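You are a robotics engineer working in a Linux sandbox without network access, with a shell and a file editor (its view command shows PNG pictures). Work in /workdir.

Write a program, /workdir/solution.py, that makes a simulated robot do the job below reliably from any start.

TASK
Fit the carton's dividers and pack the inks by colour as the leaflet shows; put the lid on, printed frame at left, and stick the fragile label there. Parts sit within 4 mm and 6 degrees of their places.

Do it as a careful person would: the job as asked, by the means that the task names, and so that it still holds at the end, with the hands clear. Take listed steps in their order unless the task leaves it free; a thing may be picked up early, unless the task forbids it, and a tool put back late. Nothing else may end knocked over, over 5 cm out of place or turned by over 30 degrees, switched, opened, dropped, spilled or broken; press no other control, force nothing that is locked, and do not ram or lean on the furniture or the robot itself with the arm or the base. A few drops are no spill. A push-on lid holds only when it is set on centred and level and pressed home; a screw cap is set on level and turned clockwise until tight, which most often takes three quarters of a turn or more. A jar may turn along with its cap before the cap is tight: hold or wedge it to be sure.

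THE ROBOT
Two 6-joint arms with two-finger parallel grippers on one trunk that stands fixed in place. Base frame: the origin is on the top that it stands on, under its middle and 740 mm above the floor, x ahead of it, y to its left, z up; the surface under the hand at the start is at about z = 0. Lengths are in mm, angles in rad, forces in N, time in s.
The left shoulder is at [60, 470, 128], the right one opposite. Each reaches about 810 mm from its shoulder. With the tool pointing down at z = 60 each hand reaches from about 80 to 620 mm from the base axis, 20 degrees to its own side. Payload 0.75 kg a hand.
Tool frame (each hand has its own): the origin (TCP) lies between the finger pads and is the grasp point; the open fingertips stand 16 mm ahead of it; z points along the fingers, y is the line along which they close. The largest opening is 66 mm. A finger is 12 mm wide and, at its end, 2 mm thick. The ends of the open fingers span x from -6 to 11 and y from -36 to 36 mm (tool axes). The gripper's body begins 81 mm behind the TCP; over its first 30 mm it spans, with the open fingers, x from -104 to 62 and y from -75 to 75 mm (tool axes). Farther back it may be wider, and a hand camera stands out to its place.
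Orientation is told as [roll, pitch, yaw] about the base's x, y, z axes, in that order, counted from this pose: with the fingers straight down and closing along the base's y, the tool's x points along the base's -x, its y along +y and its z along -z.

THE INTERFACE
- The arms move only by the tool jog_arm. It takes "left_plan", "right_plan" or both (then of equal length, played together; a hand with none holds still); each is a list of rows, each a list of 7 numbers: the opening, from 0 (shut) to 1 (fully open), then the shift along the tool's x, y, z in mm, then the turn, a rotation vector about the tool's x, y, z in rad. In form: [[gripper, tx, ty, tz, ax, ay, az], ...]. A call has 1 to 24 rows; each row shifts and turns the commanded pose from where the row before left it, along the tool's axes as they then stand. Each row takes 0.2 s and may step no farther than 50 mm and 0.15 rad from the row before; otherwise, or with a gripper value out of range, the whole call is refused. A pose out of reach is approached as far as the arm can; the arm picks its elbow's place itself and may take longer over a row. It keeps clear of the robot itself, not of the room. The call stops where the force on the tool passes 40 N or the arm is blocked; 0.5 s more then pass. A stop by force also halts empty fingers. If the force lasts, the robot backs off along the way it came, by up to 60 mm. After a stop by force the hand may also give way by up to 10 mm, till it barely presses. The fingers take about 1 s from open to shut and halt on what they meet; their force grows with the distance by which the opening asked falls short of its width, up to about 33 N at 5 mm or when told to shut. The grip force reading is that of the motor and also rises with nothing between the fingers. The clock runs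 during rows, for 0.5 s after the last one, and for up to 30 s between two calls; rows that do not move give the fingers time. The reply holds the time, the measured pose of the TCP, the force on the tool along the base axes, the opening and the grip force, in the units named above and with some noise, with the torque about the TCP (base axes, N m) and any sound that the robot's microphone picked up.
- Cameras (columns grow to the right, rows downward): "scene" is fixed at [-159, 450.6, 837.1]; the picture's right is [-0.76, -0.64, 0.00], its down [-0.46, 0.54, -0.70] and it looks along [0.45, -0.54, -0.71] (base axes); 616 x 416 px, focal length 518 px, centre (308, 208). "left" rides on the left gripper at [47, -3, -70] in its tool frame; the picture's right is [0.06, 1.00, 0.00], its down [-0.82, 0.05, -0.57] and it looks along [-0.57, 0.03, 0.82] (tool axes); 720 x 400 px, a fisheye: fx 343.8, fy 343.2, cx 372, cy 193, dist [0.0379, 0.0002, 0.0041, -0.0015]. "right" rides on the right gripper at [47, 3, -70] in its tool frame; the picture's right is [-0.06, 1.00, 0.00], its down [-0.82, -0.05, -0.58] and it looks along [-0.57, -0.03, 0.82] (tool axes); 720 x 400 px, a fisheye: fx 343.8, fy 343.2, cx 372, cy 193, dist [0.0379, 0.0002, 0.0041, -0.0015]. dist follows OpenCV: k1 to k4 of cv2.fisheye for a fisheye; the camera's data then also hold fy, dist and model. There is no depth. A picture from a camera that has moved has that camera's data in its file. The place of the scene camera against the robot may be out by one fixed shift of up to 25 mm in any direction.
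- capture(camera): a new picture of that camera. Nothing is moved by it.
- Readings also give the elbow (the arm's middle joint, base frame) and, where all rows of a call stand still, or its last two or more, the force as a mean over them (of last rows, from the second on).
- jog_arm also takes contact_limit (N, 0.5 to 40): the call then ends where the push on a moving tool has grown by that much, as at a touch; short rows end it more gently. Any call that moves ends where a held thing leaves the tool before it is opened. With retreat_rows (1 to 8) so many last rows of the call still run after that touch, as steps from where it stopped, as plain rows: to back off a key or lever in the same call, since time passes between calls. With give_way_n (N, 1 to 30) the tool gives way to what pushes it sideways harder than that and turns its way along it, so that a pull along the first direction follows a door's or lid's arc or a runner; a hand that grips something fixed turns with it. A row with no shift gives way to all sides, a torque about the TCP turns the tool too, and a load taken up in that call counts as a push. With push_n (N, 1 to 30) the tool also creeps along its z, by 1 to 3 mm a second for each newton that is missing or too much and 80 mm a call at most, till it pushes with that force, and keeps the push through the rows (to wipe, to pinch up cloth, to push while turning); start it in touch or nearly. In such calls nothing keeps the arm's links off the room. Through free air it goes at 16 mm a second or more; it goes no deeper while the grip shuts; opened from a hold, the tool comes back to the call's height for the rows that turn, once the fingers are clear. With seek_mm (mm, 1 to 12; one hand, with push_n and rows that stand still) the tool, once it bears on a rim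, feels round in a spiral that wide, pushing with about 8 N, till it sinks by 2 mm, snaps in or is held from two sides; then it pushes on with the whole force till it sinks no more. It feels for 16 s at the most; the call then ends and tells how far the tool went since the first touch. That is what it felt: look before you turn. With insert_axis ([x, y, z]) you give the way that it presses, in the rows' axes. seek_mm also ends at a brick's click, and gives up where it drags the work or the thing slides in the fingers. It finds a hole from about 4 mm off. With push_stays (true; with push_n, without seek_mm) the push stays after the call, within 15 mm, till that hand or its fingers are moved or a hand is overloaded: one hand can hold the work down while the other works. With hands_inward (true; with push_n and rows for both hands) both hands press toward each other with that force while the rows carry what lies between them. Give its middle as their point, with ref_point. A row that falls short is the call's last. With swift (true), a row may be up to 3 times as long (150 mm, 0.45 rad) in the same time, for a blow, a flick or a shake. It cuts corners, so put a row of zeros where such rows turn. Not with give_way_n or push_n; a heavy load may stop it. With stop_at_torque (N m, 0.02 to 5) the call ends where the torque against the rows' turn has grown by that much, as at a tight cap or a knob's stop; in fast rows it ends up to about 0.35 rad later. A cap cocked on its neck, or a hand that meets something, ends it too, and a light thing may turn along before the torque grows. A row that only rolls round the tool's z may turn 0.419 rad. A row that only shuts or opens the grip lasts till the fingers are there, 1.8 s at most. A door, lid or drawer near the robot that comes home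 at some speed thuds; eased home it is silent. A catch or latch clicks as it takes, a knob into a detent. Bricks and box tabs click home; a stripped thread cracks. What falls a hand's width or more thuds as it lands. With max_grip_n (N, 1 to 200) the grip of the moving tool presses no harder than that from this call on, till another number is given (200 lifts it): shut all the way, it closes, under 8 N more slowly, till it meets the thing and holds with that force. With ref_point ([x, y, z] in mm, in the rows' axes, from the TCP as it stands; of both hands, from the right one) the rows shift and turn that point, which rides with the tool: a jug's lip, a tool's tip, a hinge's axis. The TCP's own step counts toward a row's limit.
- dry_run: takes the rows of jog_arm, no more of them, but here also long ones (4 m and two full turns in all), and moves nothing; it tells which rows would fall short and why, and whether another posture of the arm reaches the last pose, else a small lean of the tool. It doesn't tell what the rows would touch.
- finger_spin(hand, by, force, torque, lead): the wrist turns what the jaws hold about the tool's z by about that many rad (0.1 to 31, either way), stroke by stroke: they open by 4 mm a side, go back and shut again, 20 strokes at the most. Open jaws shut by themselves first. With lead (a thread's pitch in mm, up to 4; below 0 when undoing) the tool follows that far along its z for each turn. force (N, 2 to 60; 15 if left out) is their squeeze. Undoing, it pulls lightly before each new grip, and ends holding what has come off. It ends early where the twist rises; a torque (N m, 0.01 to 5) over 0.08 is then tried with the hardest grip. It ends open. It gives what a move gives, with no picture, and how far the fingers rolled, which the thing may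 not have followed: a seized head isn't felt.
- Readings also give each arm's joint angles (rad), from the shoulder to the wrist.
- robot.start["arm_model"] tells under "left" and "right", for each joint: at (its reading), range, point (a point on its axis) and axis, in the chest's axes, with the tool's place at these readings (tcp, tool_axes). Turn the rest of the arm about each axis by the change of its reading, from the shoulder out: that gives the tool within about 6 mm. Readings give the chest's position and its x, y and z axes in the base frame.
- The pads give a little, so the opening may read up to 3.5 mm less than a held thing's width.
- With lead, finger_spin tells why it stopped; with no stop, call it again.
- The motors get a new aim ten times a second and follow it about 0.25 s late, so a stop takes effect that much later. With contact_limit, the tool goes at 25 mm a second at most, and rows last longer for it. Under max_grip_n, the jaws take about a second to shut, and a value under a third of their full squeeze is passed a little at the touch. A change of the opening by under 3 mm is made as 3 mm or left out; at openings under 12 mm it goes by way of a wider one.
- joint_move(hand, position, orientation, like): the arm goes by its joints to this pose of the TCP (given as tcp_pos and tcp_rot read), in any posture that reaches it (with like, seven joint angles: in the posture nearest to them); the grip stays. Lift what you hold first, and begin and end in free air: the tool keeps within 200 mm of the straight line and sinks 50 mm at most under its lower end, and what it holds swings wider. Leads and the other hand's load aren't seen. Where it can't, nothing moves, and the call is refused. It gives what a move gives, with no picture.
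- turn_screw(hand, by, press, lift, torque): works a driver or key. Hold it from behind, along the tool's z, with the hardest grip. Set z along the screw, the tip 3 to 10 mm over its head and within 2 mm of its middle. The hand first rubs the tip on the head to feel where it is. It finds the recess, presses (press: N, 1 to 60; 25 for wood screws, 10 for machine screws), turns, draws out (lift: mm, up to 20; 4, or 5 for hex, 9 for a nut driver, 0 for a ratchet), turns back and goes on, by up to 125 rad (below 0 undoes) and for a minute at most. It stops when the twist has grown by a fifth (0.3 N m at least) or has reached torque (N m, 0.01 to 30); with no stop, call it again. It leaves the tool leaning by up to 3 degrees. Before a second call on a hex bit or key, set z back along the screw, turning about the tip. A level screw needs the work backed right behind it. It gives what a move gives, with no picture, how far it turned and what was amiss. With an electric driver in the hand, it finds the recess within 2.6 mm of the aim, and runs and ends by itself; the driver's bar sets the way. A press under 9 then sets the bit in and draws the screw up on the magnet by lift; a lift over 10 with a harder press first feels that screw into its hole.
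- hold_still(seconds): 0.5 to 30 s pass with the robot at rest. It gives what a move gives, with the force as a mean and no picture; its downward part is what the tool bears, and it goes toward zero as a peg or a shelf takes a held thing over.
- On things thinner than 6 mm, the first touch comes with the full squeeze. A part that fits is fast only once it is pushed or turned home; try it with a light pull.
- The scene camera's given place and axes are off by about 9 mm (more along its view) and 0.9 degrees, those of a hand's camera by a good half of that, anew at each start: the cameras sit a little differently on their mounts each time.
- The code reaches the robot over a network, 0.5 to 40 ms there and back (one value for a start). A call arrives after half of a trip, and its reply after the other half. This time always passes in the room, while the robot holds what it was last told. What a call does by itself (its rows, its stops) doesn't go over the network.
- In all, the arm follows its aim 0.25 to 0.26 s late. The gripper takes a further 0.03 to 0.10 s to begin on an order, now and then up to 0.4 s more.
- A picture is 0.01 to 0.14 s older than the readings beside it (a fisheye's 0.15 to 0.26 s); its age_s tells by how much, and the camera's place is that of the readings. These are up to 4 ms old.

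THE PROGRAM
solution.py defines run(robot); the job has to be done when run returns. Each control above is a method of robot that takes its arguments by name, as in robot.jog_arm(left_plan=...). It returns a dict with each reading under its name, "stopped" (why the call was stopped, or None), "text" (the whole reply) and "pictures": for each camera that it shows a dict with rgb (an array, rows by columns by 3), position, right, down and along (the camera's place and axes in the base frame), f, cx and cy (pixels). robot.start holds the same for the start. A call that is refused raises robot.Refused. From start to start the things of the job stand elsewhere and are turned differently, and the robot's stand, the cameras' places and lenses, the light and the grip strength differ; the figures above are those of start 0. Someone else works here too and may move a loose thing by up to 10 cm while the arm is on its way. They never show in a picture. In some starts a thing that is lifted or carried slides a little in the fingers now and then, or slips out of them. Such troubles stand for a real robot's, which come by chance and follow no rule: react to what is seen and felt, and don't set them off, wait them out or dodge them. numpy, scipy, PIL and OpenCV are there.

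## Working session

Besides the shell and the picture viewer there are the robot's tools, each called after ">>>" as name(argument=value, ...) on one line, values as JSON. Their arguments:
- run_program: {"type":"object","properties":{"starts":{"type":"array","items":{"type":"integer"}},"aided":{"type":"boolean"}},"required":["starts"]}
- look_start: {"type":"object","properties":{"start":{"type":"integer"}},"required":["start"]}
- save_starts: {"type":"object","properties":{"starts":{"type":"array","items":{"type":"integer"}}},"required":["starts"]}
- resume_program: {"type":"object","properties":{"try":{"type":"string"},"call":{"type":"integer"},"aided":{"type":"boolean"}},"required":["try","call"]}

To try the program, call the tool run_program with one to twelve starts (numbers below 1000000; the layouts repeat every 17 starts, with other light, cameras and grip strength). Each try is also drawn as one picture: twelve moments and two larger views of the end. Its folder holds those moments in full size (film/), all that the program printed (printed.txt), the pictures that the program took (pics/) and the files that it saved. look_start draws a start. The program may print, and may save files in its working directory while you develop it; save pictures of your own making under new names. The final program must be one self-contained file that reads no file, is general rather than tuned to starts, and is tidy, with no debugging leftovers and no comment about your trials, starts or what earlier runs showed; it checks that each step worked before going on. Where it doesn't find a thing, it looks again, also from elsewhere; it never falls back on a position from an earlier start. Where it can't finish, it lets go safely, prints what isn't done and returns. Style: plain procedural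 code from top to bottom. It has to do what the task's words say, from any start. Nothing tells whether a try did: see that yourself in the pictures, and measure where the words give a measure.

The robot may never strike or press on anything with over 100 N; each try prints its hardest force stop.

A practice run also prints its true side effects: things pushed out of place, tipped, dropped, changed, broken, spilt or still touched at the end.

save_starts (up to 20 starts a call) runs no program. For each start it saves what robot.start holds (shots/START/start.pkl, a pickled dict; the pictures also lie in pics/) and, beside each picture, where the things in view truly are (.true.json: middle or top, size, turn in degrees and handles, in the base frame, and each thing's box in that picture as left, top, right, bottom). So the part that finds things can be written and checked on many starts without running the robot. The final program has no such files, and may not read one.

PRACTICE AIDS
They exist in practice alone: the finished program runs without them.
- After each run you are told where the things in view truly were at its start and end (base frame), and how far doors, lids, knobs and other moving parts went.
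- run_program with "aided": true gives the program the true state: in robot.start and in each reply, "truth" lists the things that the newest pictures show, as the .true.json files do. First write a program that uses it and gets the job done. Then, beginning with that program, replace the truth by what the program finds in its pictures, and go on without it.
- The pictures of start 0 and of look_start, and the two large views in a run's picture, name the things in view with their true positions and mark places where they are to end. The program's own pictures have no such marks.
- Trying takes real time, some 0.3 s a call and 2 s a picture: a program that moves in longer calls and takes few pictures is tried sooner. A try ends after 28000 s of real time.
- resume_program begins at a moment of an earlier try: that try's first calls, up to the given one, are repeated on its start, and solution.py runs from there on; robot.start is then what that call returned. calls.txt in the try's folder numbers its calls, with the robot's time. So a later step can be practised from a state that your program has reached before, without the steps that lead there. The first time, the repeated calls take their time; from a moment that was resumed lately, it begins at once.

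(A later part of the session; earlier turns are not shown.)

```bash
cd /workdir && cat src/00_head.py src/10_arm.py
```

```text
"""Packs eight ink bottles into a carton with dividers, puts the lid on and sticks the fragile label on it.

The hands first photograph the table from several sides. The edges of the things in these pictures give
both the things' places and the errors of the arms' readings. Every step then looks again from close by.
Poses are 4 x 4 matrices in mm; a thing's own frame lies at the middle of its foot, x along its length.
"""
import cv2
import numpy as np
from numpy.linalg import inv, norm
from scipy.linalg import block_diag
from scipy.optimize import least_squares
from scipy.spatial.transform import Rotation

# The robot.
SIDE = {"left": -1, "right": 1}
OTHER = {"left": "right", "right": "left"}
SHOULDER = {hand: np.array([60.0, -470.0 * side, 128.0]) for hand, side in SIDE.items()}
ELBOW_OFFSET, LINK, HAND, REACH = 59.55, 300.0, 199.8, 592.0
JOINT_LOW = np.array([-2.9, -1.7, 0.5, -2.9, -1.7, -2.95])
JOINT_HIGH = np.array([2.9, 1.17, 2.95, 2.9, 2.1, 2.95])
ERROR_SPREAD = np.repeat([7, 0.015, 0.015, 0.05, 5, 0.004], 3)
CAMERA_PLACE = {hand: (47.25, 2.75 * side, -69.8) for hand, side in SIDE.items()}
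CAMERA_TURN = {hand: Rotation.from_matrix(np.transpose([[-0.06 * side, 0.998, 0], [-0.817, -0.049 * side, -0.575],
                                                        [-0.574, -0.035 * side, 0.818]])).as_rotvec()
               for hand, side in SIDE.items()}
FULL_OPENING = 66.0
PAD = np.array([2.5, 0.0, 8.0])
# One finger in the tool frame, y counted from its pad: its silhouette, the rim of what it hides, and balls that hold it.
FINGER = np.array([[16.5, 20.7, -27.5], [8.46, 0.15, 15.5], [-1.63, 0, 14.9], [-19.7, 5.05, -35]])
FINGER_RIM = np.array([[24, 130, -37], [21, 24, -37], [9, -0.3, 16], [-2, -0.5, 15], [-23, 5.5, -45], [-30, 7.5, -65]])
FINGER_BALLS = np.array([[3, 1, 11, 4], [3, 4, 0, 7], [0, 9, -18, 13], [14, 16, -42, 16], [-14, 16, -42, 16],
                         [0, 18, -65, 26]])
BODY_BALLS = np.array([[0, 55, -96, 24], [0, -55, -96, 24], [0, 0, -100, 36], [55, 0, -84, 30], [-82, 0, -105, 28],
                       [0, 0, -150, 45], [0, 0, -200, 45]])

# The things. Plan: rectangles (x, y, length, width) that show their colour at the heights in levels. Bodies: blocks
# (x, y, length, width, rounding, height) to keep clear of. Width: where the fingers take it. Rise: the first, straight
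# lift. Carry: the hand's height on the way. Way in: shifts along it, heights and tilts that lead into its seat.
CARTON, LID, LABEL = (189, 93, 55), (198, 102, 50), (46, 74, 0.3)
PITCH, FLOOR, LID_SEAT = 45.0, 3.0, 34.0
FAR_EDGE = 560.0
SET_DOWN = [(0, 48, 0), (0, 14, 0)]
KINDS = {
    "carton": dict(plan=[(0, 0, 189, 93)], levels=(2, 53), cell=4, period=180, foot=3, view=250, width=3, squeeze=12,
                   rise=10, carry=142, way_in=SET_DOWN,
                   bodies=[(0, 0, 189, 93, 0, 3), (-93, 0, 3, 93, 0, 55), (93, 0, 3, 93, 0, 55),
                           (0, -45, 189, 3, 0, 55), (0, 45, 189, 3, 0, 55)]),
    "long divider": dict(plan=[(0, 0, 181, 3)], levels=(19, 39), cell=3, period=180, foot=6, view=200, width=3,
                         squeeze=25, rise=20, carry=145, bodies=[(0, 0, 181, 3, 0, 46)],
                         way_in=[(0, 100, 0.2), (0, 72, 0.2), (0, 56, 0.2), (-3, 53, 0.12), (-6, 49, 0.05), (-8, 42, 0.02)]),
    "short divider": dict(plan=[(0, 0, 85, 3)], levels=(19, 39), cell=3, period=180, foot=6, view=170, width=3,
                          squeeze=25, rise=20, carry=145, bodies=[(0, 0, 85, 3, 0, 46)],
                          way_in=[(0, 90, 0), (0, 56, 0)]),
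    "bottle": dict(plan=[(0, 0, 16, 16)], levels=(63, 75), cell=2.5, period=1, foot=0, view=160, width=23.5, squeeze=25,
                   rise=10, carry=172, way_in=[(0, 92, 0), (0, 57, 0)], bodies=[(0, 0, 0, 0, 19, 54), (0, 0, 0, 0, 12, 78)]),
    "fallen bottle": dict(plan=[(30.5, 0, 14, 16), (-3, 0, 5, 26)], levels=(29,), cell=2, period=360, foot=0, view=200,
                          width=23.5, squeeze=33, rise=20, carry=172, way_in=SET_DOWN, bodies=[(0, 0, 44, 0, 19, 38)]),
    "lid": dict(plan=[(0, 0, 198, 102)], levels=(3, 48), cell=4, period=180, foot=0, view=250, width=10, squeeze=33,
                rise=10, carry=174, way_in=[(0, 61, 0), (0, 26, 0)], bodies=[(0, 0, 198, 102, 0, 50), (0, 0, 64, 10, 0, 75)]),
    "label": dict(plan=[(0, 0, 46, 74)], levels=(0,), cell=2, period=180, foot=75.3, view=160, width=0.3, squeeze=25,
                  rise=45, carry=190, way_in=[(0, 35, 0), (0, 0, 0)], bodies=[(0, 0, 46, 74, 0, 1)]),
    "rack": dict(plan=[(0, 0, 181, 3), (0, -38, 85, 3), (0, -76, 85, 3), (0, -114, 85, 3)], levels=(9, 39), cell=4,
                 period=360, foot=6, bodies=[(0, -57, 60, 145, 0, 15)]),
    "mat": dict(plan=[(0, 0, 245, 150)], levels=(3,), cell=4, period=180, foot=0, covered=0,
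                bodies=[(0, 0, 245, 150, 0, 3)]),
    "feeder": dict(bodies=[(0, 0, 120, 118, 0, 75)]),
    "trunk": dict(bodies=[(0, 0, 0, 0, 58, 70), (0, 0, 0, 0, 40, 900), (60, 470, 0, 0, 70, 170),
                          (60, -470, 0, 0, 70, 170)]),
    "guard": dict(bodies=[(60, 470, 0, 0, 120, 100), (60, -470, 0, 0, 120, 100)]),
}
# The zones round its shoulders that the robot keeps its hands out of, and the pose of a bottle on its side.
GUARD = {"kind": "guard", "pose": np.eye(4)}
ON_ITS_SIDE = np.array([[0, 0, 1, -39], [0, 1, 0, 0], [-1, 0, 0, 19], [0, 0, 0, 1.0]])
# Where a thing is aimed when it has come down on a rim: a little off its seat, to one side after another.
SIDESTEPS = [(0, 0), (0, 0), (0, 0), (0, 1.8), (0, -1.8), (1.8, 0), (-1.8, 0)]

# The leaflet, seen from the carton's printed side: the inks from left to right, and the middle of the lid's frame.
BACK_ROW, FRONT_ROW = ("green", "blue", "red", "yellow"), ("red", "yellow", "green", "blue")
FRAME_X = -66.2

# Colours: hue, its range, saturations, values; and the mixes of red, green and blue that bring out an edge.
TABLE_COLOUR = np.array([123.0, 154.0, 134.0])
COLOURS = {"card": (35, 22, (0.2, 0.78), (30, 400)), "white": (0, 180, (0, 0.12), (120, 500)),
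           "navy": (212, 25, (0.15, 0.7), (20, 130)), "red": (0, 16, (0.25, 1), (70, 500)),
           "green": (138, 20, (0.36, 1), (60, 500)), "blue": (212, 18, (0.3, 1), (85, 500)),
           "yellow": (64, 21, (0.3, 1), (85, 500)), "black": (0, 180, (0, 1), (0, 90))}
CARD, BRIGHT, WHITE, GLASS = np.array([[1, 0, -1], [0.7, 0.4, 0.1], [1, -0.9, 0.5], [0, -0.6, -0.6]])
INK = {"red": np.array([1, -0.5, -0.5]), "green": np.array([-0.8, 1.1, -0.3]),
       "blue": np.array([-0.8, -0.1, 1]), "yellow": np.array([0.6, 0.6, -1])}

# Places, headings and leans of the hands for the first pictures.
SURVEY = {"left": [(190, 400, 260, 0, 0), (350, 280, 230, 0, 0), (170, 190, 260, -0.3, 0.15), (220, 50, 210, 0, 0),
                   (330, 60, 220, 1.4, 0), (300, 220, 230, -1.57, 0.1), (400, 130, 200, -2.5, 0), (300, 270, 180, -1.45, 0.7)],
          "right": [(190, -400, 260, 0, 0), (390, -470, 230, 0, 0), (330, -330, 260, -1.4, 0), (350, -230, 230, 0, 0),
                    (170, -190, 260, 0.3, 0.15), (220, -50, 210, 0, 0), (330, -60, 220, -1.4, 0), (300, -220, 230, 1.57, 0.1),
                    (400, -130, 200, 2.5, 0), (400, -330, 230, 2.7, 0), (300, -470, 250, 2.6, 0), (300, -270, 180, 1.45, 0.7)]}
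UP = np.array([0.0, 0.0, 1.0])

world, arms, things = {}, {}, []


class Stuck(Exception):
    """The job cannot go on."""


class Slipped(Exception):
    """A hand has lost what it held."""
# ---------------------------------------------------------------- poses and kinematics

def pose(place=(0, 0, 0), turn=(0, 0, 0)):
    """4 x 4 matrix from a position and a rotation vector."""
    m = np.eye(4)
    m[:3, :3] = cv2.Rodrigues(np.array(turn, float))[0]
    m[:3, 3] = place
    return m


def twist(m):
    """Position and rotation vector of a 4 x 4 matrix."""
    return np.r_[m[:3, 3], Rotation.from_matrix(m[:3, :3]).as_rotvec()]


def upright(x, y, z, yaw=0.0):
    return pose((x, y, z), (0, 0, yaw))


def raised(m, height):
    return pose((0, 0, height)) @ m


def heading(m):
    return np.arctan2(m[1, 0], m[0, 0])


def distance(a, b):
    """How far two poses lie apart, a turn counting by what it moves 60 mm from its axis."""
    return norm(twist(inv(a) @ b) * (1, 1, 1, 60, 60, 60))


def wrapped(angle, period=2 * np.pi):
    return (angle + period / 2) % period - period / 2


def carried(m, points):
    return np.asarray(points) @ m[:3, :3].T + m[:3, 3]


def pointing(place, yaw, lean=0.0):
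    """Tool pose with the fingers down, the camera facing yaw and the fingers leant that way."""
    return upright(*place, yaw) @ pose(turn=(0, np.pi - lean, 0))


def forward(hand, q):
    upper = pose(SHOULDER[hand], (0, 0, q[0])) @ pose(turn=(0, q[1], 0))
    fore = upper @ pose((ELBOW_OFFSET, 0, LINK), (0, q[2], 0)) @ pose((0, 0, LINK), (0, 0, q[3]))
    return fore @ pose(turn=(0, q[4], 0)) @ pose((0, 0, HAND), (0, 0, q[5]))


def inverse(hand, tool, near):
    """Joint angles for a tool pose, with the wrist in the posture nearest to the given angles."""
    x, y, z = tool[:3, 3] - HAND * tool[:3, 2] - SHOULDER[hand]
    upper, kink = np.hypot(ELBOW_OFFSET, LINK), np.arctan2(ELBOW_OFFSET, LINK)
    bend = np.arccos(np.clip((x * x + y * y + z * z - upper ** 2 - LINK ** 2) / (2 * upper * LINK), -1, 1))
    lift = np.arctan2(np.hypot(x, y), z) - np.arctan2(LINK * np.sin(bend), upper + LINK * np.cos(bend))
    arm = [np.arctan2(y, x), lift - kink, bend + kink]
    m = (pose(turn=(0, 0, arm[0])) @ pose(turn=(0, lift + bend, 0))).T @ tool
    sign = 1 if m[0, 2] * np.cos(near[3]) + m[1, 2] * np.sin(near[3]) > 0 else -1
    return np.r_[arm, np.arctan2(sign * m[1, 2], sign * m[0, 2]), sign * np.arccos(np.clip(m[2, 2], -1, 1)),
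                 np.arctan2(sign * m[2, 1], -sign * m[2, 0])]


def within_limits(q):
    return bool(np.all((q > JOINT_LOW) & (q < JOINT_HIGH)))


def joints(hand):
    """The arm's joint angles as the motors read them."""
    reply, side = world["reply"], SIDE[hand]
    tool = pose(reply[hand + "_tcp_pos"], Rotation.from_euler("xyz", reply[hand + "_tcp_rot"]).as_rotvec())
    near = np.array(reply[hand + "_joint angles"])[[0, 1, 3, 4, 5, 6]] * [side, 1, 1, side, 1, side]
    return inverse(hand, tool @ pointing((0, 0, 0), 0), near)


def base_error(hand, errors):
    return pose(SHOULDER[hand] + errors[12:15], errors[15:18]) @ pose(-SHOULDER[hand])


def true_tool(hand, q, errors):
    """Where the tool truly is at these readings. Errors: camera mount, joint zeros, arm base; six each."""
    return base_error(hand, errors) @ forward(hand, q + errors[6:12])


def mount(hand, errors):
    """The camera's pose in the tool frame."""
    return pose(errors[:3]) @ pose(CAMERA_PLACE[hand], errors[3:6]) @ pose(turn=CAMERA_TURN[hand])


def tool_now(hand):
    return true_tool(hand, joints(hand), arms[hand]["errors"])


def readings_for(hand, tool, near=np.zeros(6)):
    """The joint readings at which the tool truly has this pose."""
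    errors = arms[hand]["errors"]
    return inverse(hand, inv(base_error(hand, errors)) @ tool, near) - errors[6:12]


# ---------------------------------------------------------------- moving

def lead(hand, q, way):
    """How far the joints' aim has to lie beyond q, against sag and against friction in the way they go."""
    tool = forward(hand, q)
    reach = np.hypot(*(tool[:2, 3] - 130 * tool[:2, 2] - SHOULDER[hand][:2]))
    sag = np.array([0, 0.038 * reach, 10, 0, 0, 0])
    friction = np.array([4.5, 0.025 * reach, 8, 3, 3, 4])
    return (friction * way - sag) / 1000


def drive(hand, path, learn=1.0):
    """Takes the arm through these joint readings, and tells whether it got to the end without a stop. A joint
    does not turn back for a trifle. The share learn of the miss at the end is allowed for from then on."""
    arm, rows, stopped = arms[hand], [], None
    for q in path:
        going = np.abs(q - arm["at"]) > np.where((q - arm["at"]) * arm["way"] < 0, 0.003, 0.0004)
        arm["way"], arm["at"] = np.where(going, np.sign(q - arm["at"]), arm["way"]), np.where(going, q, arm["at"])
        aim = forward(hand, arm["at"] + lead(hand, arm["at"], arm["way"]))
        rows += [[arm["opening"] / FULL_OPENING, *step.tolist()] for step in short_steps(twist(inv(arm["aim"]) @ aim))]
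        arm["aim"] = aim
    while rows and not stopped:
        world["reply"] = world["robot"].jog_arm(**{hand + "_plan": rows[:24]})
        rows, stopped = rows[24:], world["reply"]["stopped"]
    if stopped:
        log("STOP", hand, stopped[:150])
        arm["way"], learn = np.zeros(6), 1.0
    take_bearings(hand, learn)
    if arm["holds"] and ("left the tool" in str(stopped) or world["reply"][hand + "_opening"] < 0.4 * arm["holds"]["width"] - 0.3):
        raise Slipped(hand)
    return not stopped


def take_bearings(hand, share=1.0):
    """Draws the reckoned place of the joints, and of their aim, toward what the motors read."""
    arm = arms[hand]
    arm["at"] = arm["at"] + share * (joints(hand) - arm["at"])
    arm["aim"] = forward(hand, arm["at"] + lead(hand, arm["at"], arm["way"]))


def swing(hand, q):
    """Goes to these readings in a move by joints, which alone takes the wrist through its straight posture."""
    tool, side, robot = forward(hand, q) @ pointing((0, 0, 0), 0), SIDE[hand], world["robot"]
    try:
        world["reply"] = robot.joint_move(
            hand=hand, position=tool[:3, 3].tolist(), orientation=Rotation.from_matrix(tool[:3, :3]).as_euler("xyz").tolist(),
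            like=np.insert(q * [side, 1, 1, side, 1, side], 2, 0).tolist())
    except robot.Refused:
        log("NOTE refused swing", hand, q)
        return
    arms[hand]["way"] = np.sign(q - arms[hand]["at"])
    take_bearings(hand)


def short_steps(row):
    """A shift and turn, cut into steps that the robot takes."""
    count = int(max(norm(row[:3]) / 48, norm(row[3:]) / 0.145)) + 1
    marks = [pose(*np.split(row * k / count, 2)) for k in range(count + 1)]
    return [twist(inv(a) @ b) for a, b in zip(marks, marks[1:])]


def ease(hand):
    """Takes the push off a tool that bears on something."""
    arms[hand].update(at=joints(hand), way=np.zeros(6))
    drive(hand, [joints(hand)], 0)


def rows_needed(start, end, step):
    change = twist(inv(start) @ end)
    return max(norm(change[:3]) / step, norm(change[3:]) / 0.11)


def straight(start, end, step):
    count, change = int(rows_needed(start, end, step)) + 1, twist(inv(start) @ end)
    return [start @ pose(*np.split(change * k / count, 2)) for k in range(1, count + 1)]


def postures(hand, tools, q):
    """The readings q, and those for the tool poses that follow on, each in the posture of the one before."""
    path = [q]
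    for tool in tools:
        path.append(readings_for(hand, tool, path[-1]))
    return path


def follow(hand, tools, learn=1.0):
    """Takes the tool through these poses and lets it come to rest."""
    path = postures(hand, tools, joints(hand))
    return drive(hand, path[1:] + path[-1:], learn)


def slide(hand, target, step=20, learn=1.0):
    """Moves the tool along a straight line."""
    return follow(hand, straight(tool_now(hand), target, step), learn)


def approach(hand, start, end, learn=0.7):
    """Goes on from one pose to another by short steps, which in free air bring the tool ever closer to that line.
    Tells whether it got there without coming down on something."""
    stops = [start] + straight(start, end, 12)
    for a, b in zip(stops, stops[1:]):
        if not follow(hand, straight(a, b, 5), learn) or tool_now(hand)[2, 3] - b[2, 3] > 6:
            return False
    return True


def lifted(hand, tool, height):
    """The pose raised to at least that height, and drawn in toward the shoulder as far as that needs."""
    tool = raised(tool, max(0, height - tool[2, 3]))
    wrist = tool[:3, 3] - HAND * tool[:3, 2] - SHOULDER[hand]
    excess = max(0, 1 - np.sqrt(REACH ** 2 - wrist[2] ** 2) / norm(wrist[:2]))
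    return pose((*-excess * wrist[:2], 0)) @ tool


def hand_balls(tool, opening=FULL_OPENING):
    """Centres and radii of balls that hold the hand."""
    fingers = FINGER_BALLS + (0, opening / 2, 0, 0)
    balls = np.vstack([fingers, fingers * (1, -1, 1, 1), BODY_BALLS])
    return carried(tool, balls[:, :3]), balls[:, 3]


def hand_gap(tool, other_tool, opening=FULL_OPENING):
    (centres, radii), (other_centres, _) = hand_balls(tool, opening), hand_balls(other_tool, opening)
    return np.min(norm(centres[:, None] - other_centres, axis=2) - radii[:, None] - radii)


def route(hand, target, height):
    """Joint readings that lead up, across at that height with all joints turning evenly, and down to a pose.
    The wrist turns over only if it would otherwise meet a limit on the way down."""
    up, *downs = (postures(hand, straight(tool, lifted(hand, tool, height), 25), readings_for(hand, tool, near))
                  for tool, near in ((tool_now(hand), joints(hand)), (target, np.zeros(6)), (target, np.full(6, np.pi))))
    down = max(downs, key=lambda path: all(map(within_limits, path)))
    marks = [forward(hand, q) for q in np.linspace(up[-1], down[-1], 11)]
    count = int(10 * max(rows_needed(a, b, 32) for a, b in zip(marks, marks[1:]))) + 2
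    across = [readings_for(hand, lifted(hand, true_tool(hand, q, arms[hand]["errors"]), height), q)
              for q in np.linspace(up[-1], down[-1], count)]
    return up[1:] + [np.clip(q, JOINT_LOW, JOINT_HIGH) for q in across[1:-1]] + down[::-1]


def take_route(hand, path):
    stretched = [k for k, q in enumerate(path[:-1]) if abs(q[4]) < 0.15]
    if stretched:
        drive(hand, path[:stretched[0]])
        path = path[stretched[-1] + 1:]
        swing(hand, path[0])
    drive(hand, path + path[-1:])


def park(hand):
    take_route(hand, route(hand, pointing((230, -430 * SIDE[hand], 260), 0), 200))


def travel(hand, target, height=140, make_way=True):
    """Takes the tool to a pose by way of that height, and tells whether it got there. If the other hand is in
    the way, that one makes way, or else this one goes round by its resting place."""
    for again in (False, True):
        tools = [true_tool(hand, q, arms[hand]["errors"]) for q in route(hand, target, height)]
        if again or min(hand_gap(tool, tool_now(OTHER[hand])) for tool in tools) < (30 if make_way else 10):
            park(OTHER[hand] if make_way else hand)
        take_route(hand, route(hand, target, height))
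        if distance(tool_now(hand), target) < 25:
            return True
        log("NOTE short of target", hand, twist(inv(target) @ tool_now(hand)), joints(hand), world["reply"]["text"].split("\n")[-2:])
    return False


def set_fingers(hand, opening, **options):
    """Opens or shuts the fingers, and gives the opening that they come to."""
    arms[hand]["opening"] = opening
    row = [opening / FULL_OPENING, 0, 0, 0, 0, 0, 0]
    world["reply"] = world["robot"].jog_arm(**{hand + "_plan": [row] * 3}, **options)
    return world["reply"][hand + "_opening"]
```

```bash
cd /workdir && cat src/20_see.py
```

```text
# ---------------------------------------------------------------- pictures

def project(lens, points):
    """Pixels of points given in the camera's frame (fisheye)."""
    off_axis = np.hypot(points[..., 0], points[..., 1]) + 1e-9
    angle = np.arctan2(off_axis, points[..., 2])
    scale = angle * np.polyval([*lens["dist"][::-1], 1], angle ** 2) / off_axis
    return points[..., :2] * scale[..., None] * (lens["f"], lens["fy"]) + (lens["cx"], lens["cy"])


def sample(image, pixels):
    grid = pixels.reshape(len(pixels), -1, 2).astype(np.float32)
    return cv2.remap(image, grid, None, cv2.INTER_LINEAR).reshape(pixels.shape[:-1] + image.shape[2:])


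def camera(shot):
    errors = arms[shot["hand"]]["errors"]
    return true_tool(shot["hand"], shot["q"], errors) @ mount(shot["hand"], errors)


def pixels_of(shot, points):
    return project(shot["lens"], carried(inv(camera(shot)), points))


def grid(xs, ys, z):
    return np.stack(np.broadcast_arrays(xs[:, None], ys[None, :], float(z)), -1)


def capture(hand):
    lens = world["robot"].capture(camera=hand)["pictures"][hand]
    return {"hand": hand, "q": joints(hand), "opening": world["reply"][hand + "_opening"], "lens": lens}


def develop(shot):
    """Masks the hand's own fingers out and evens out the colours by those of the table."""
    lens, hand = shot["lens"], shot["hand"]
    rgb = np.asarray(lens["rgb"], np.float32)
    free = np.zeros(rgb.shape[:2], np.uint8)
    free[3:-3, 3:-3] = 1
    rim = np.vstack([np.linspace(a, b, 12) for a, b in zip(FINGER_RIM, FINGER_RIM[1:])])
    for side in (-1, 1):
        finger = (rim + (0, shot["opening"] / 2, 0)) * (1, side, 1)
        line = project(lens, carried(inv(mount(hand, arms[hand]["errors"])), finger))
        cv2.fillPoly(free, [np.vstack([line, (lens["cx"] + side * 900, 900)]).astype(np.int32)], 0)
    shot["free"] = cv2.erode(free, np.ones((5, 5), np.uint8)).astype(np.float32)
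    spots = pixels_of(shot, grid(np.arange(100, 600, 5), np.arange(-560, 400, 5), 0))
    seen = sample(rgb, spots)[sample(shot["free"], spots) > 0.99]
    seen = seen[(seen[:, 1] > 1.04 * seen[:, 0]) & (seen[:, 1] > seen[:, 2]) & (seen[:, 1] > 50)]
    if len(seen) > 200:
        arms[hand]["gain"] = (TABLE_COLOUR / np.median(seen, 0)).astype(np.float32)
    shot["image"] = rgb * arms[hand]["gain"]
    return shot


def likeness(shot, pixels):
    """The picture redrawn, bright where it has the colour of these pixels or a lighter shade of it."""
    colour = np.median(sample(shot["image"], pixels), 0) + 1
    change = shot["image"] - colour
    change -= np.maximum(change @ colour, 0)[..., None] * colour / (colour @ colour)
    return dict(shot, image=-norm(change, axis=2, keepdims=True) * np.ones(3, np.float32))


def has_colour(image, colour):
    hue, saturation, value = np.moveaxis(cv2.cvtColor(image, cv2.COLOR_RGB2HSV), 2, 0)
    mean_hue, hue_range, saturations, values = COLOURS[colour]
    return ((np.abs(wrapped(hue - mean_hue, 360)) <= hue_range) & (saturation >= saturations[0])
            & (saturation <= saturations[1]) & (value >= values[0]) & (value <= values[1]))


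# ---------------------------------------------------------------- finding things roughly, by colour

def gaps(points, others):
    """Distance from each point to the nearest of these things."""
    nearest = np.full(points.shape[:-1], 999.0)
    for other in others:
        local = carried(inv(other["pose"]), points)
        for x, y, length, width, rounding, height in KINDS[other["kind"]]["bodies"]:
            aside = norm(np.maximum(np.abs(local[..., :2] - (x, y)) - (length / 2, width / 2), 0), axis=-1) - rounding
            nearest = np.minimum(nearest, np.hypot(np.maximum(aside, 0), np.maximum(local[..., 2] - height, 0)))
    return nearest


def apart_from(thing):
    """All things but this one and those that go with it."""
    return [other for other in things if other is not thing and other.get("holder") is not thing]


def facing_like(place, model):
    """The pose, or the pose turned half round, whichever heads more like the model."""
    return place if np.cos(heading(place) - heading(model)) > 0 else place @ upright(0, 0, 0, np.pi)


def search(shots, thing, centre=(390, -50), reach=(340, 590)):
    """The best upright pose of a thing by the outline of its colour."""
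    kind = KINDS[thing["kind"]]
    cell, foot = kind["cell"], thing["pose"][2, 3] if "pose" in thing else kind["foot"]
    xs, ys = (np.arange(c - r, c + r, cell) for c, r in zip(centre, reach))
    votes, views = 0, 0
    for shot in shots:
        mask = has_colour(shot["image"], thing["colour"]).astype(np.float32)
        levels = [pixels_of(shot, grid(xs, ys, foot + z)) for z in kind["levels"]]
        seen = np.min([sample(shot["free"], level) for level in levels], 0)
        votes += seen * (2 * np.min([sample(mask, level) for level in levels], 0) - 1)
        views += seen
    untaken = gaps(grid(xs, ys, foot + kind["levels"][0]), apart_from(thing)) > 5
    votes = np.where(untaken, votes / np.maximum(views, min(len(shots), 3)), kind.get("covered", -1)).astype(np.float32)
    corners = [np.array([[-1, -1], [-1, 1], [1, 1], [1, -1]]) * (length / 2, width / 2) + (x, y)
               for x, y, length, width in kind["plan"]]
    half = int(norm(corners, axis=2).max() / cell) + 7
    best = (None, -9)
    for yaw in np.radians(np.arange(0, kind["period"], 5)):
        turned = np.round(np.dot(corners, upright(0, 0, 0, yaw)[:2, :2].T)[..., ::-1] / cell + half).astype(np.int32)
        inside, hull = np.zeros((2, 2 * half + 1, 2 * half + 1), np.float32)
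        cv2.fillPoly(inside, list(turned), 1)
        cv2.fillConvexPoly(hull, cv2.convexHull(np.vstack(turned)), 1)
        ring = cv2.dilate(hull, np.ones((9, 9))) - cv2.dilate(hull, np.ones((3, 3)))
        match = cv2.filter2D(votes, -1, inside / inside.sum() - ring / ring.sum(), borderType=cv2.BORDER_CONSTANT) / 2
        i, j = np.unravel_index(match.argmax(), match.shape)
        if match[i, j] > best[1]:
            best = (upright(xs[i], ys[j], foot, yaw), match[i, j])
    return facing_like(best[0], thing["pose"]) if "pose" in thing and kind["period"] == 180 else best[0]


def skin(thing):
    """Points all over a bottle or the lid, their outward normals, and whether they are white or of its second colour."""
    if thing["kind"] == "lid":
        cube = np.array(list(np.ndindex(3, 3, 3))) - 1.0
        faces = [(0.94 * spot + 0.06 * out, out) for out in cube[norm(cube, axis=1) == 1] for spot in cube[cube @ out == 1]]
        rows = [[*((spot + UP) * LID / 2), *out, 1] for spot, out in faces if norm(spot - UP) > 0.1]
        return np.split(np.array(rows + [[x, 0, 75, *UP, 0] for x in (-26, -13, 0, 13, 26)]), (3, 6), 1)
    rings = [(11.7, 63, 0), (11.7, 69, 0), (11.7, 75, 0), (8, 78, 0), (19, 36, 0), (19, 29, 1), (19, 22, 1), (19, 15, 1)]
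    rows = [[radius * x, radius * y, z, *(UP if radius < 10 else (x, y, 0)), white] for radius, z, white in rings
            for x, y in zip(np.cos(np.arange(8) * np.pi / 4), np.sin(np.arange(8) * np.pi / 4))]
    return np.split(np.array(rows), (3, 6), 1)


def search_askew(shots, thing):
    """The pose, at any tilt, in which a bottle or the lid fits the colours of several pictures best, and that fit
    (1 at most). Many poses are tried; the best ones are varied by less and less."""
    (points, normals, white), is_lid, chance = skin(thing), thing["kind"] == "lid", np.random.default_rng(0)
    middle = UP * (52 if is_lid else 48)
    masks = [(2 * np.dstack([has_colour(shot["image"], colour) for colour in ("black" if is_lid else thing["colour"], "white")]) - 1)
             .astype(np.float32) * shot["free"][..., None] for shot in shots]
    places = np.c_[chance.normal(thing["pose"][:2, 3], 50, (12000, 2)), chance.uniform(10, 120, 12000)]
    turns = Rotation.from_rotvec(chance.normal(0, 0.5 if is_lid else 1.5, (12000, 3))) * Rotation.from_matrix(thing["pose"][:3, :3])
    for scale in 0.72 ** np.arange(10):
        spots, outward = (np.einsum("kij,nj->kni", turns.as_matrix(), local) for local in (points - middle, normals))
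        agreement, total = 0, 0
        for shot, mask in zip(shots, masks):
            toward = camera(shot)[:3, 3] - places
            facing = np.clip(np.einsum("kni,ki->kn", outward, toward / norm(toward, axis=1)[:, None]), 0, 0.5)
            seen = sample(cv2.GaussianBlur(mask, (0, 0), 1.5 + 4 * scale), pixels_of(shot, spots + places[:, None]))
            agreement, total = agreement + np.sum(facing * np.where(white.T, seen[..., 1], seen[..., 0]), 1), total + facing.sum(1)
        lowest = places[:, 2] + spots[..., 2].min(1)
        fit = np.where((gaps(places, apart_from(thing)) > (0 if is_lid else 8)) & (lowest > -6) & (lowest < (45 if is_lid else 95)),
                       agreement / total, -1)
        best = np.argsort(-fit)[:int(10 + 150 * scale)]
        found = pose(places[best[0]], turns[best[0]].as_rotvec()) @ pose(-middle), fit[best[0]]
        parents = np.resize(best, 3000)
        places = places[parents] + chance.normal(0, 9 * scale, (3000, 3))
        turns = Rotation.from_rotvec(chance.normal(0, (0.15 if is_lid else 0.35) * scale, (3000, 3))) * turns[parents]
    return found


# ---------------------------------------------------------------- finding things exactly, by their edges

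def edge(start, end, outward, contrast, pitch=4.0):
    """Points along an edge, a row each: place, direction, outward side, and the colour mix that falls across it."""
    length = norm(np.subtract(end, start))
    places = np.linspace(start, end, max(2, int(length / pitch)) + 2)[1:-1]
    return np.c_[places, np.tile(np.r_[np.subtract(end, start) / length, outward, contrast], (len(places), 1))]


def box_edges(eye, size, contrast, top_contrast=None, foot=0.0, bottom=True, pitch=4.0):
    """Silhouette of a box seen from eye, with the near edges of its top if these show."""
    low = np.array([[1, 1, 0], [-1, 1, 0], [-1, -1, 0], [1, -1, 0]]) * np.divide(size, 2) + UP * foot
    high, normals = low + UP * size[2], np.array([[0, 1, 0], [-1, 0, 0], [0, -1, 0], [1, 0, 0]])
    facing = np.sum((eye - high) * normals, 1) / norm(eye - high, axis=1)
    found = []
    for a in range(-1, 3):
        if facing[a] <= 0:
            found.append(edge(high[a], high[a + 1], normals[a], contrast, pitch))
        elif bottom:
            found.append(edge(low[a], low[a + 1], normals[a] - UP, contrast, pitch))
        if facing[a] > 0.15 and top_contrast is not None:
            found.append(edge(high[a], high[a + 1], normals[a], top_contrast, pitch))
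        if facing[a] * facing[a - 1] < 0 and size[2] > 10:
            found.append(edge(low[a], high[a], normals[a] + normals[a - 1], contrast, pitch))
    return np.vstack(found)


def arc(radius, height, angles, outward, contrast):
    """Edge points on a level circle; outward gives the side away from the thing as shares of radius and height."""
    out = np.c_[np.cos(angles), np.sin(angles), 0 * angles]
    return np.c_[out * radius + UP * height, np.cross(UP, out), out * outward[0] + UP * outward[1], np.tile(contrast, (len(out), 1))]


def bottle_edges(eye, ink, fallen):
    """The silhouette of a bottle's cap; of one that lies, also that of its glass and the rims of its white band."""
    def sides(radius, low, high, contrast):
        grazing = np.arccos(min(1, radius / np.hypot(*eye[:2])))
        return [edge(spot[:3], spot[:3] + UP * (high - low), spot[6:9], contrast, 2.5)
                for spot in arc(radius, low, toward + np.array([grazing, -grazing]), (1, 0), contrast)]

    toward = np.arctan2(eye[1], eye[0])
    if not fallen:
        return sides(11.7, 61, 78, ink) + [arc(11.7, 78, toward + np.linspace(1.45, 2 * np.pi - 1.45, 18), (1, 0), ink + 0.3 * BRIGHT)]
    near = toward + np.linspace(-0.9, 0.9, 10)
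    return (sides(11.7, 61, 78, ink) + sides(18.5, 1, 10, GLASS) + sides(19.2, 32, 40, ink)
            + [arc(19, 32.2, near, (0, 1), (1 - ink) / 2), arc(19, 12.5, near, (0, -1), (1 - ink) / 2),
               arc(11.7, 60.8, near, (0, -1), BRIGHT)])


def divider_edges(eye, length):
    edges = box_edges(eye, (length, 3, 46), BRIGHT, BRIGHT, bottom=False, pitch=3.0)
    in_slot = (length > 100) & (np.abs(wrapped(edges[:, 0], PITCH)) < 6) & (np.abs(edges[:, 0]) < 60)
    ends = edges[:, 5] != 0
    edges[ends, 9:] = CARD
    return edges[~in_slot & ~(ends & (edges[:, 2] < 15))]


def outline(thing, eye):
    """The edges of a thing that show from eye, all in the thing's own frame."""
    kind = thing["kind"]
    if kind == "fingers":
        found = []
        for side in (-1, 1):
            a, b, c, d = (FINGER + (0, thing["opening"] / 2, 0)) * (1, side, 1)
            found += [edge(a, b, (1, 0, 0), -BRIGHT, 2), edge(b, c, (0, -side, 0), -BRIGHT, 1),
                      edge(c, d, (0, -side, 0), -BRIGHT, 2)]
    elif kind == "carton":
        found = [box_edges(eye, CARTON, CARD, BRIGHT)]
        found += [edge((-85, s * 43.5, 55), (85, s * 43.5, 55), (0, -s, 0), BRIGHT) for s in (-1, 1)]
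    elif kind == "rack":
        found = [divider_edges(eye - (0, y, 0), length) + np.eye(12)[1] * y for _, y, length, _ in KINDS[kind]["plan"]]
    elif "gripped at" in thing:
        edges = box_edges(eye, (*KINDS[kind]["plan"][0][2:], 46), BRIGHT, pitch=3.0)
        found = [edges[(np.abs(edges[:, 0] - thing["gripped at"]) > 14) | (edges[:, 2] < 20)]]
    elif "divider" in kind:
        found = [divider_edges(eye, KINDS[kind]["plan"][0][2])]
    elif kind == "bottle":
        found = bottle_edges(eye, INK[thing["colour"]], False)
    elif kind == "fallen bottle":
        edges = np.vstack(bottle_edges(carried(inv(ON_ITS_SIDE), eye), INK[thing["colour"]], True))
        found = [np.c_[carried(ON_ITS_SIDE, edges[:, :3]), edges[:, 3:9] @ block_diag(*[ON_ITS_SIDE[:3, :3].T] * 2), edges[:, 9:]]]
    elif kind == "lid":
        found = [box_edges(eye, LID, WHITE, BRIGHT), box_edges(eye, (64, 10, 7.5), -BRIGHT, foot=67.5, pitch=2.0)]
    else:
        found = [box_edges(1000 * UP, LABEL, INK["red"], pitch=2.0)]
    return np.vstack(found)


def edge_pixels(shot, thing, seen_as):
    """The thing's edge points that can be seen, with their pixels and outward normals in the picture."""
    edges = outline(thing, inv(seen_as)[:3, 3])
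    pixels, along, out = (project(shot["lens"], carried(seen_as, edges[:, :3] + 0.1 * step))
                          for step in (0, edges[:, 3:6], edges[:, 6:9]))
    normals = (along - pixels)[:, ::-1] * (1, -1)
    normals *= (np.sign(np.sum(normals * (out - pixels), 1)) / (norm(normals, axis=1) + 1e-12))[:, None]
    shows = (sample(shot["free"], pixels) > 0.99) & (norm(along - pixels, axis=1) > 0.012)
    return edges[shows], pixels[shows], normals[shows], shows.mean()


def edge_offsets(shot, edges, pixels, normals, span):
    """How far along its normal the picture's edge lies from each point, and whether there is one."""
    steps = np.arange(-span - 1, span + 1.1, 0.5)
    line = pixels[:, None] + steps[:, None] * normals[:, None]
    across = (normals[:, ::-1] * (1, -1))[:, None]
    profile = np.einsum("nsc,nc->ns", sum(sample(shot["image"], line + k * across) for k in (-1.5, 0, 1.5)) / 3, edges[:, 9:])
    fall = (profile[:, :-2] - profile[:, 2:]) * (sample(shot["free"], line[:, 1:-1]) > 0.99)
    before, here, after, steps = fall[:, :-2], fall[:, 1:-1], fall[:, 2:], steps[2:-2]
    merit = (here >= before) * (here > after) * np.sqrt(np.maximum(here, 0)) * np.exp(-0.5 * (steps / span) ** 2)
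    pick = np.arange(len(edges)), merit.argmax(1)
    between = 0.25 * (before - after)[pick] / np.minimum((before - 2 * here + after)[pick], -1e-6)
    return steps[pick[1]] + between, (merit[pick] > 0) & (here[pick] > 4)


def sight(shot, thing, guess, spread, depth=0.0):
    """Fits a thing's edges in a picture, from a guess of its pose in the camera's frame that is good to
    spread (mm and rad in its own axes) and to the share depth of its distance. None if it is not there."""
    doubt = np.c_[np.diag(spread), depth * np.r_[inv(guess)[:3, 3], 0, 0, 0]]
    seen_as, chance = guess, np.random.default_rng(0)
    for blur, scale in ((4, 1), (3, 0.5), (2, 0.25), (1.2, 0.1)):
        edges, _, normals, _ = edge_pixels(shot, thing, seen_as)
        if len(edges) < 12:
            return None
        edges, normals = edges[::len(edges) // 100 + 1], normals[::len(edges) // 100 + 1]
        trials = np.vstack([np.zeros(6), scale * chance.normal(size=(500, 7)) @ doubt.T])
        points = edges[:, :3] + trials[:, None, :3] + np.cross(trials[:, None, 3:], edges[:, :3])
        pixels, image = project(shot["lens"], carried(seen_as, points)), cv2.GaussianBlur(shot["image"], (0, 0), blur)
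        fall = np.einsum("knc,nc->kn", sample(image, pixels - blur * normals) - sample(image, pixels + blur * normals), edges[:, 9:])
        merit = np.sum(np.tanh(fall / 30) * (sample(shot["free"], pixels) > 0.99), 1)
        seen_as = seen_as @ pose(*np.split(trials[merit.argmax()], 2))
    prior = block_diag(inv(doubt @ doubt.T), 1 / 0.4 ** 2)
    for span in (6, 4, 3, 2, 2):
        edges, pixels, normals, share = edge_pixels(shot, thing, seen_as)
        if len(edges) < 12:
            return None
        offsets, found = edge_offsets(shot, edges, pixels, normals, span)
        slopes = [np.sum((project(shot["lens"], carried(seen_as @ pose(*np.split(step, 2)), edges[:, :3])) - pixels) * normals, 1)
                  for step in 1e-4 * np.eye(6)]
        slopes = np.c_[np.transpose(slopes) / 1e-4, np.ones(len(edges))]
        so_far, step = np.r_[twist(inv(guess) @ seen_as), 0], np.zeros(7)
        for _ in range(4):
            weighted = slopes.T * found / (1 + (3 * (offsets - slopes @ step) / span) ** 2) ** 2
            step = np.linalg.solve(weighted @ slopes + prior, weighted @ offsets - prior @ so_far)
        seen_as = seen_as @ pose(step[:3], step[3:6])
    fit = np.mean(found & (np.abs(offsets - slopes @ step) < 1))
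    covariance = inv(weighted @ slopes + np.diag([1e-4] * 3 + [1] * 3 + [prior[6, 6]]))[:6, :6]
    return {"shot": shot, "thing": thing, "seen_as": seen_as, "covariance": covariance, "fit": fit, "share": share}
```

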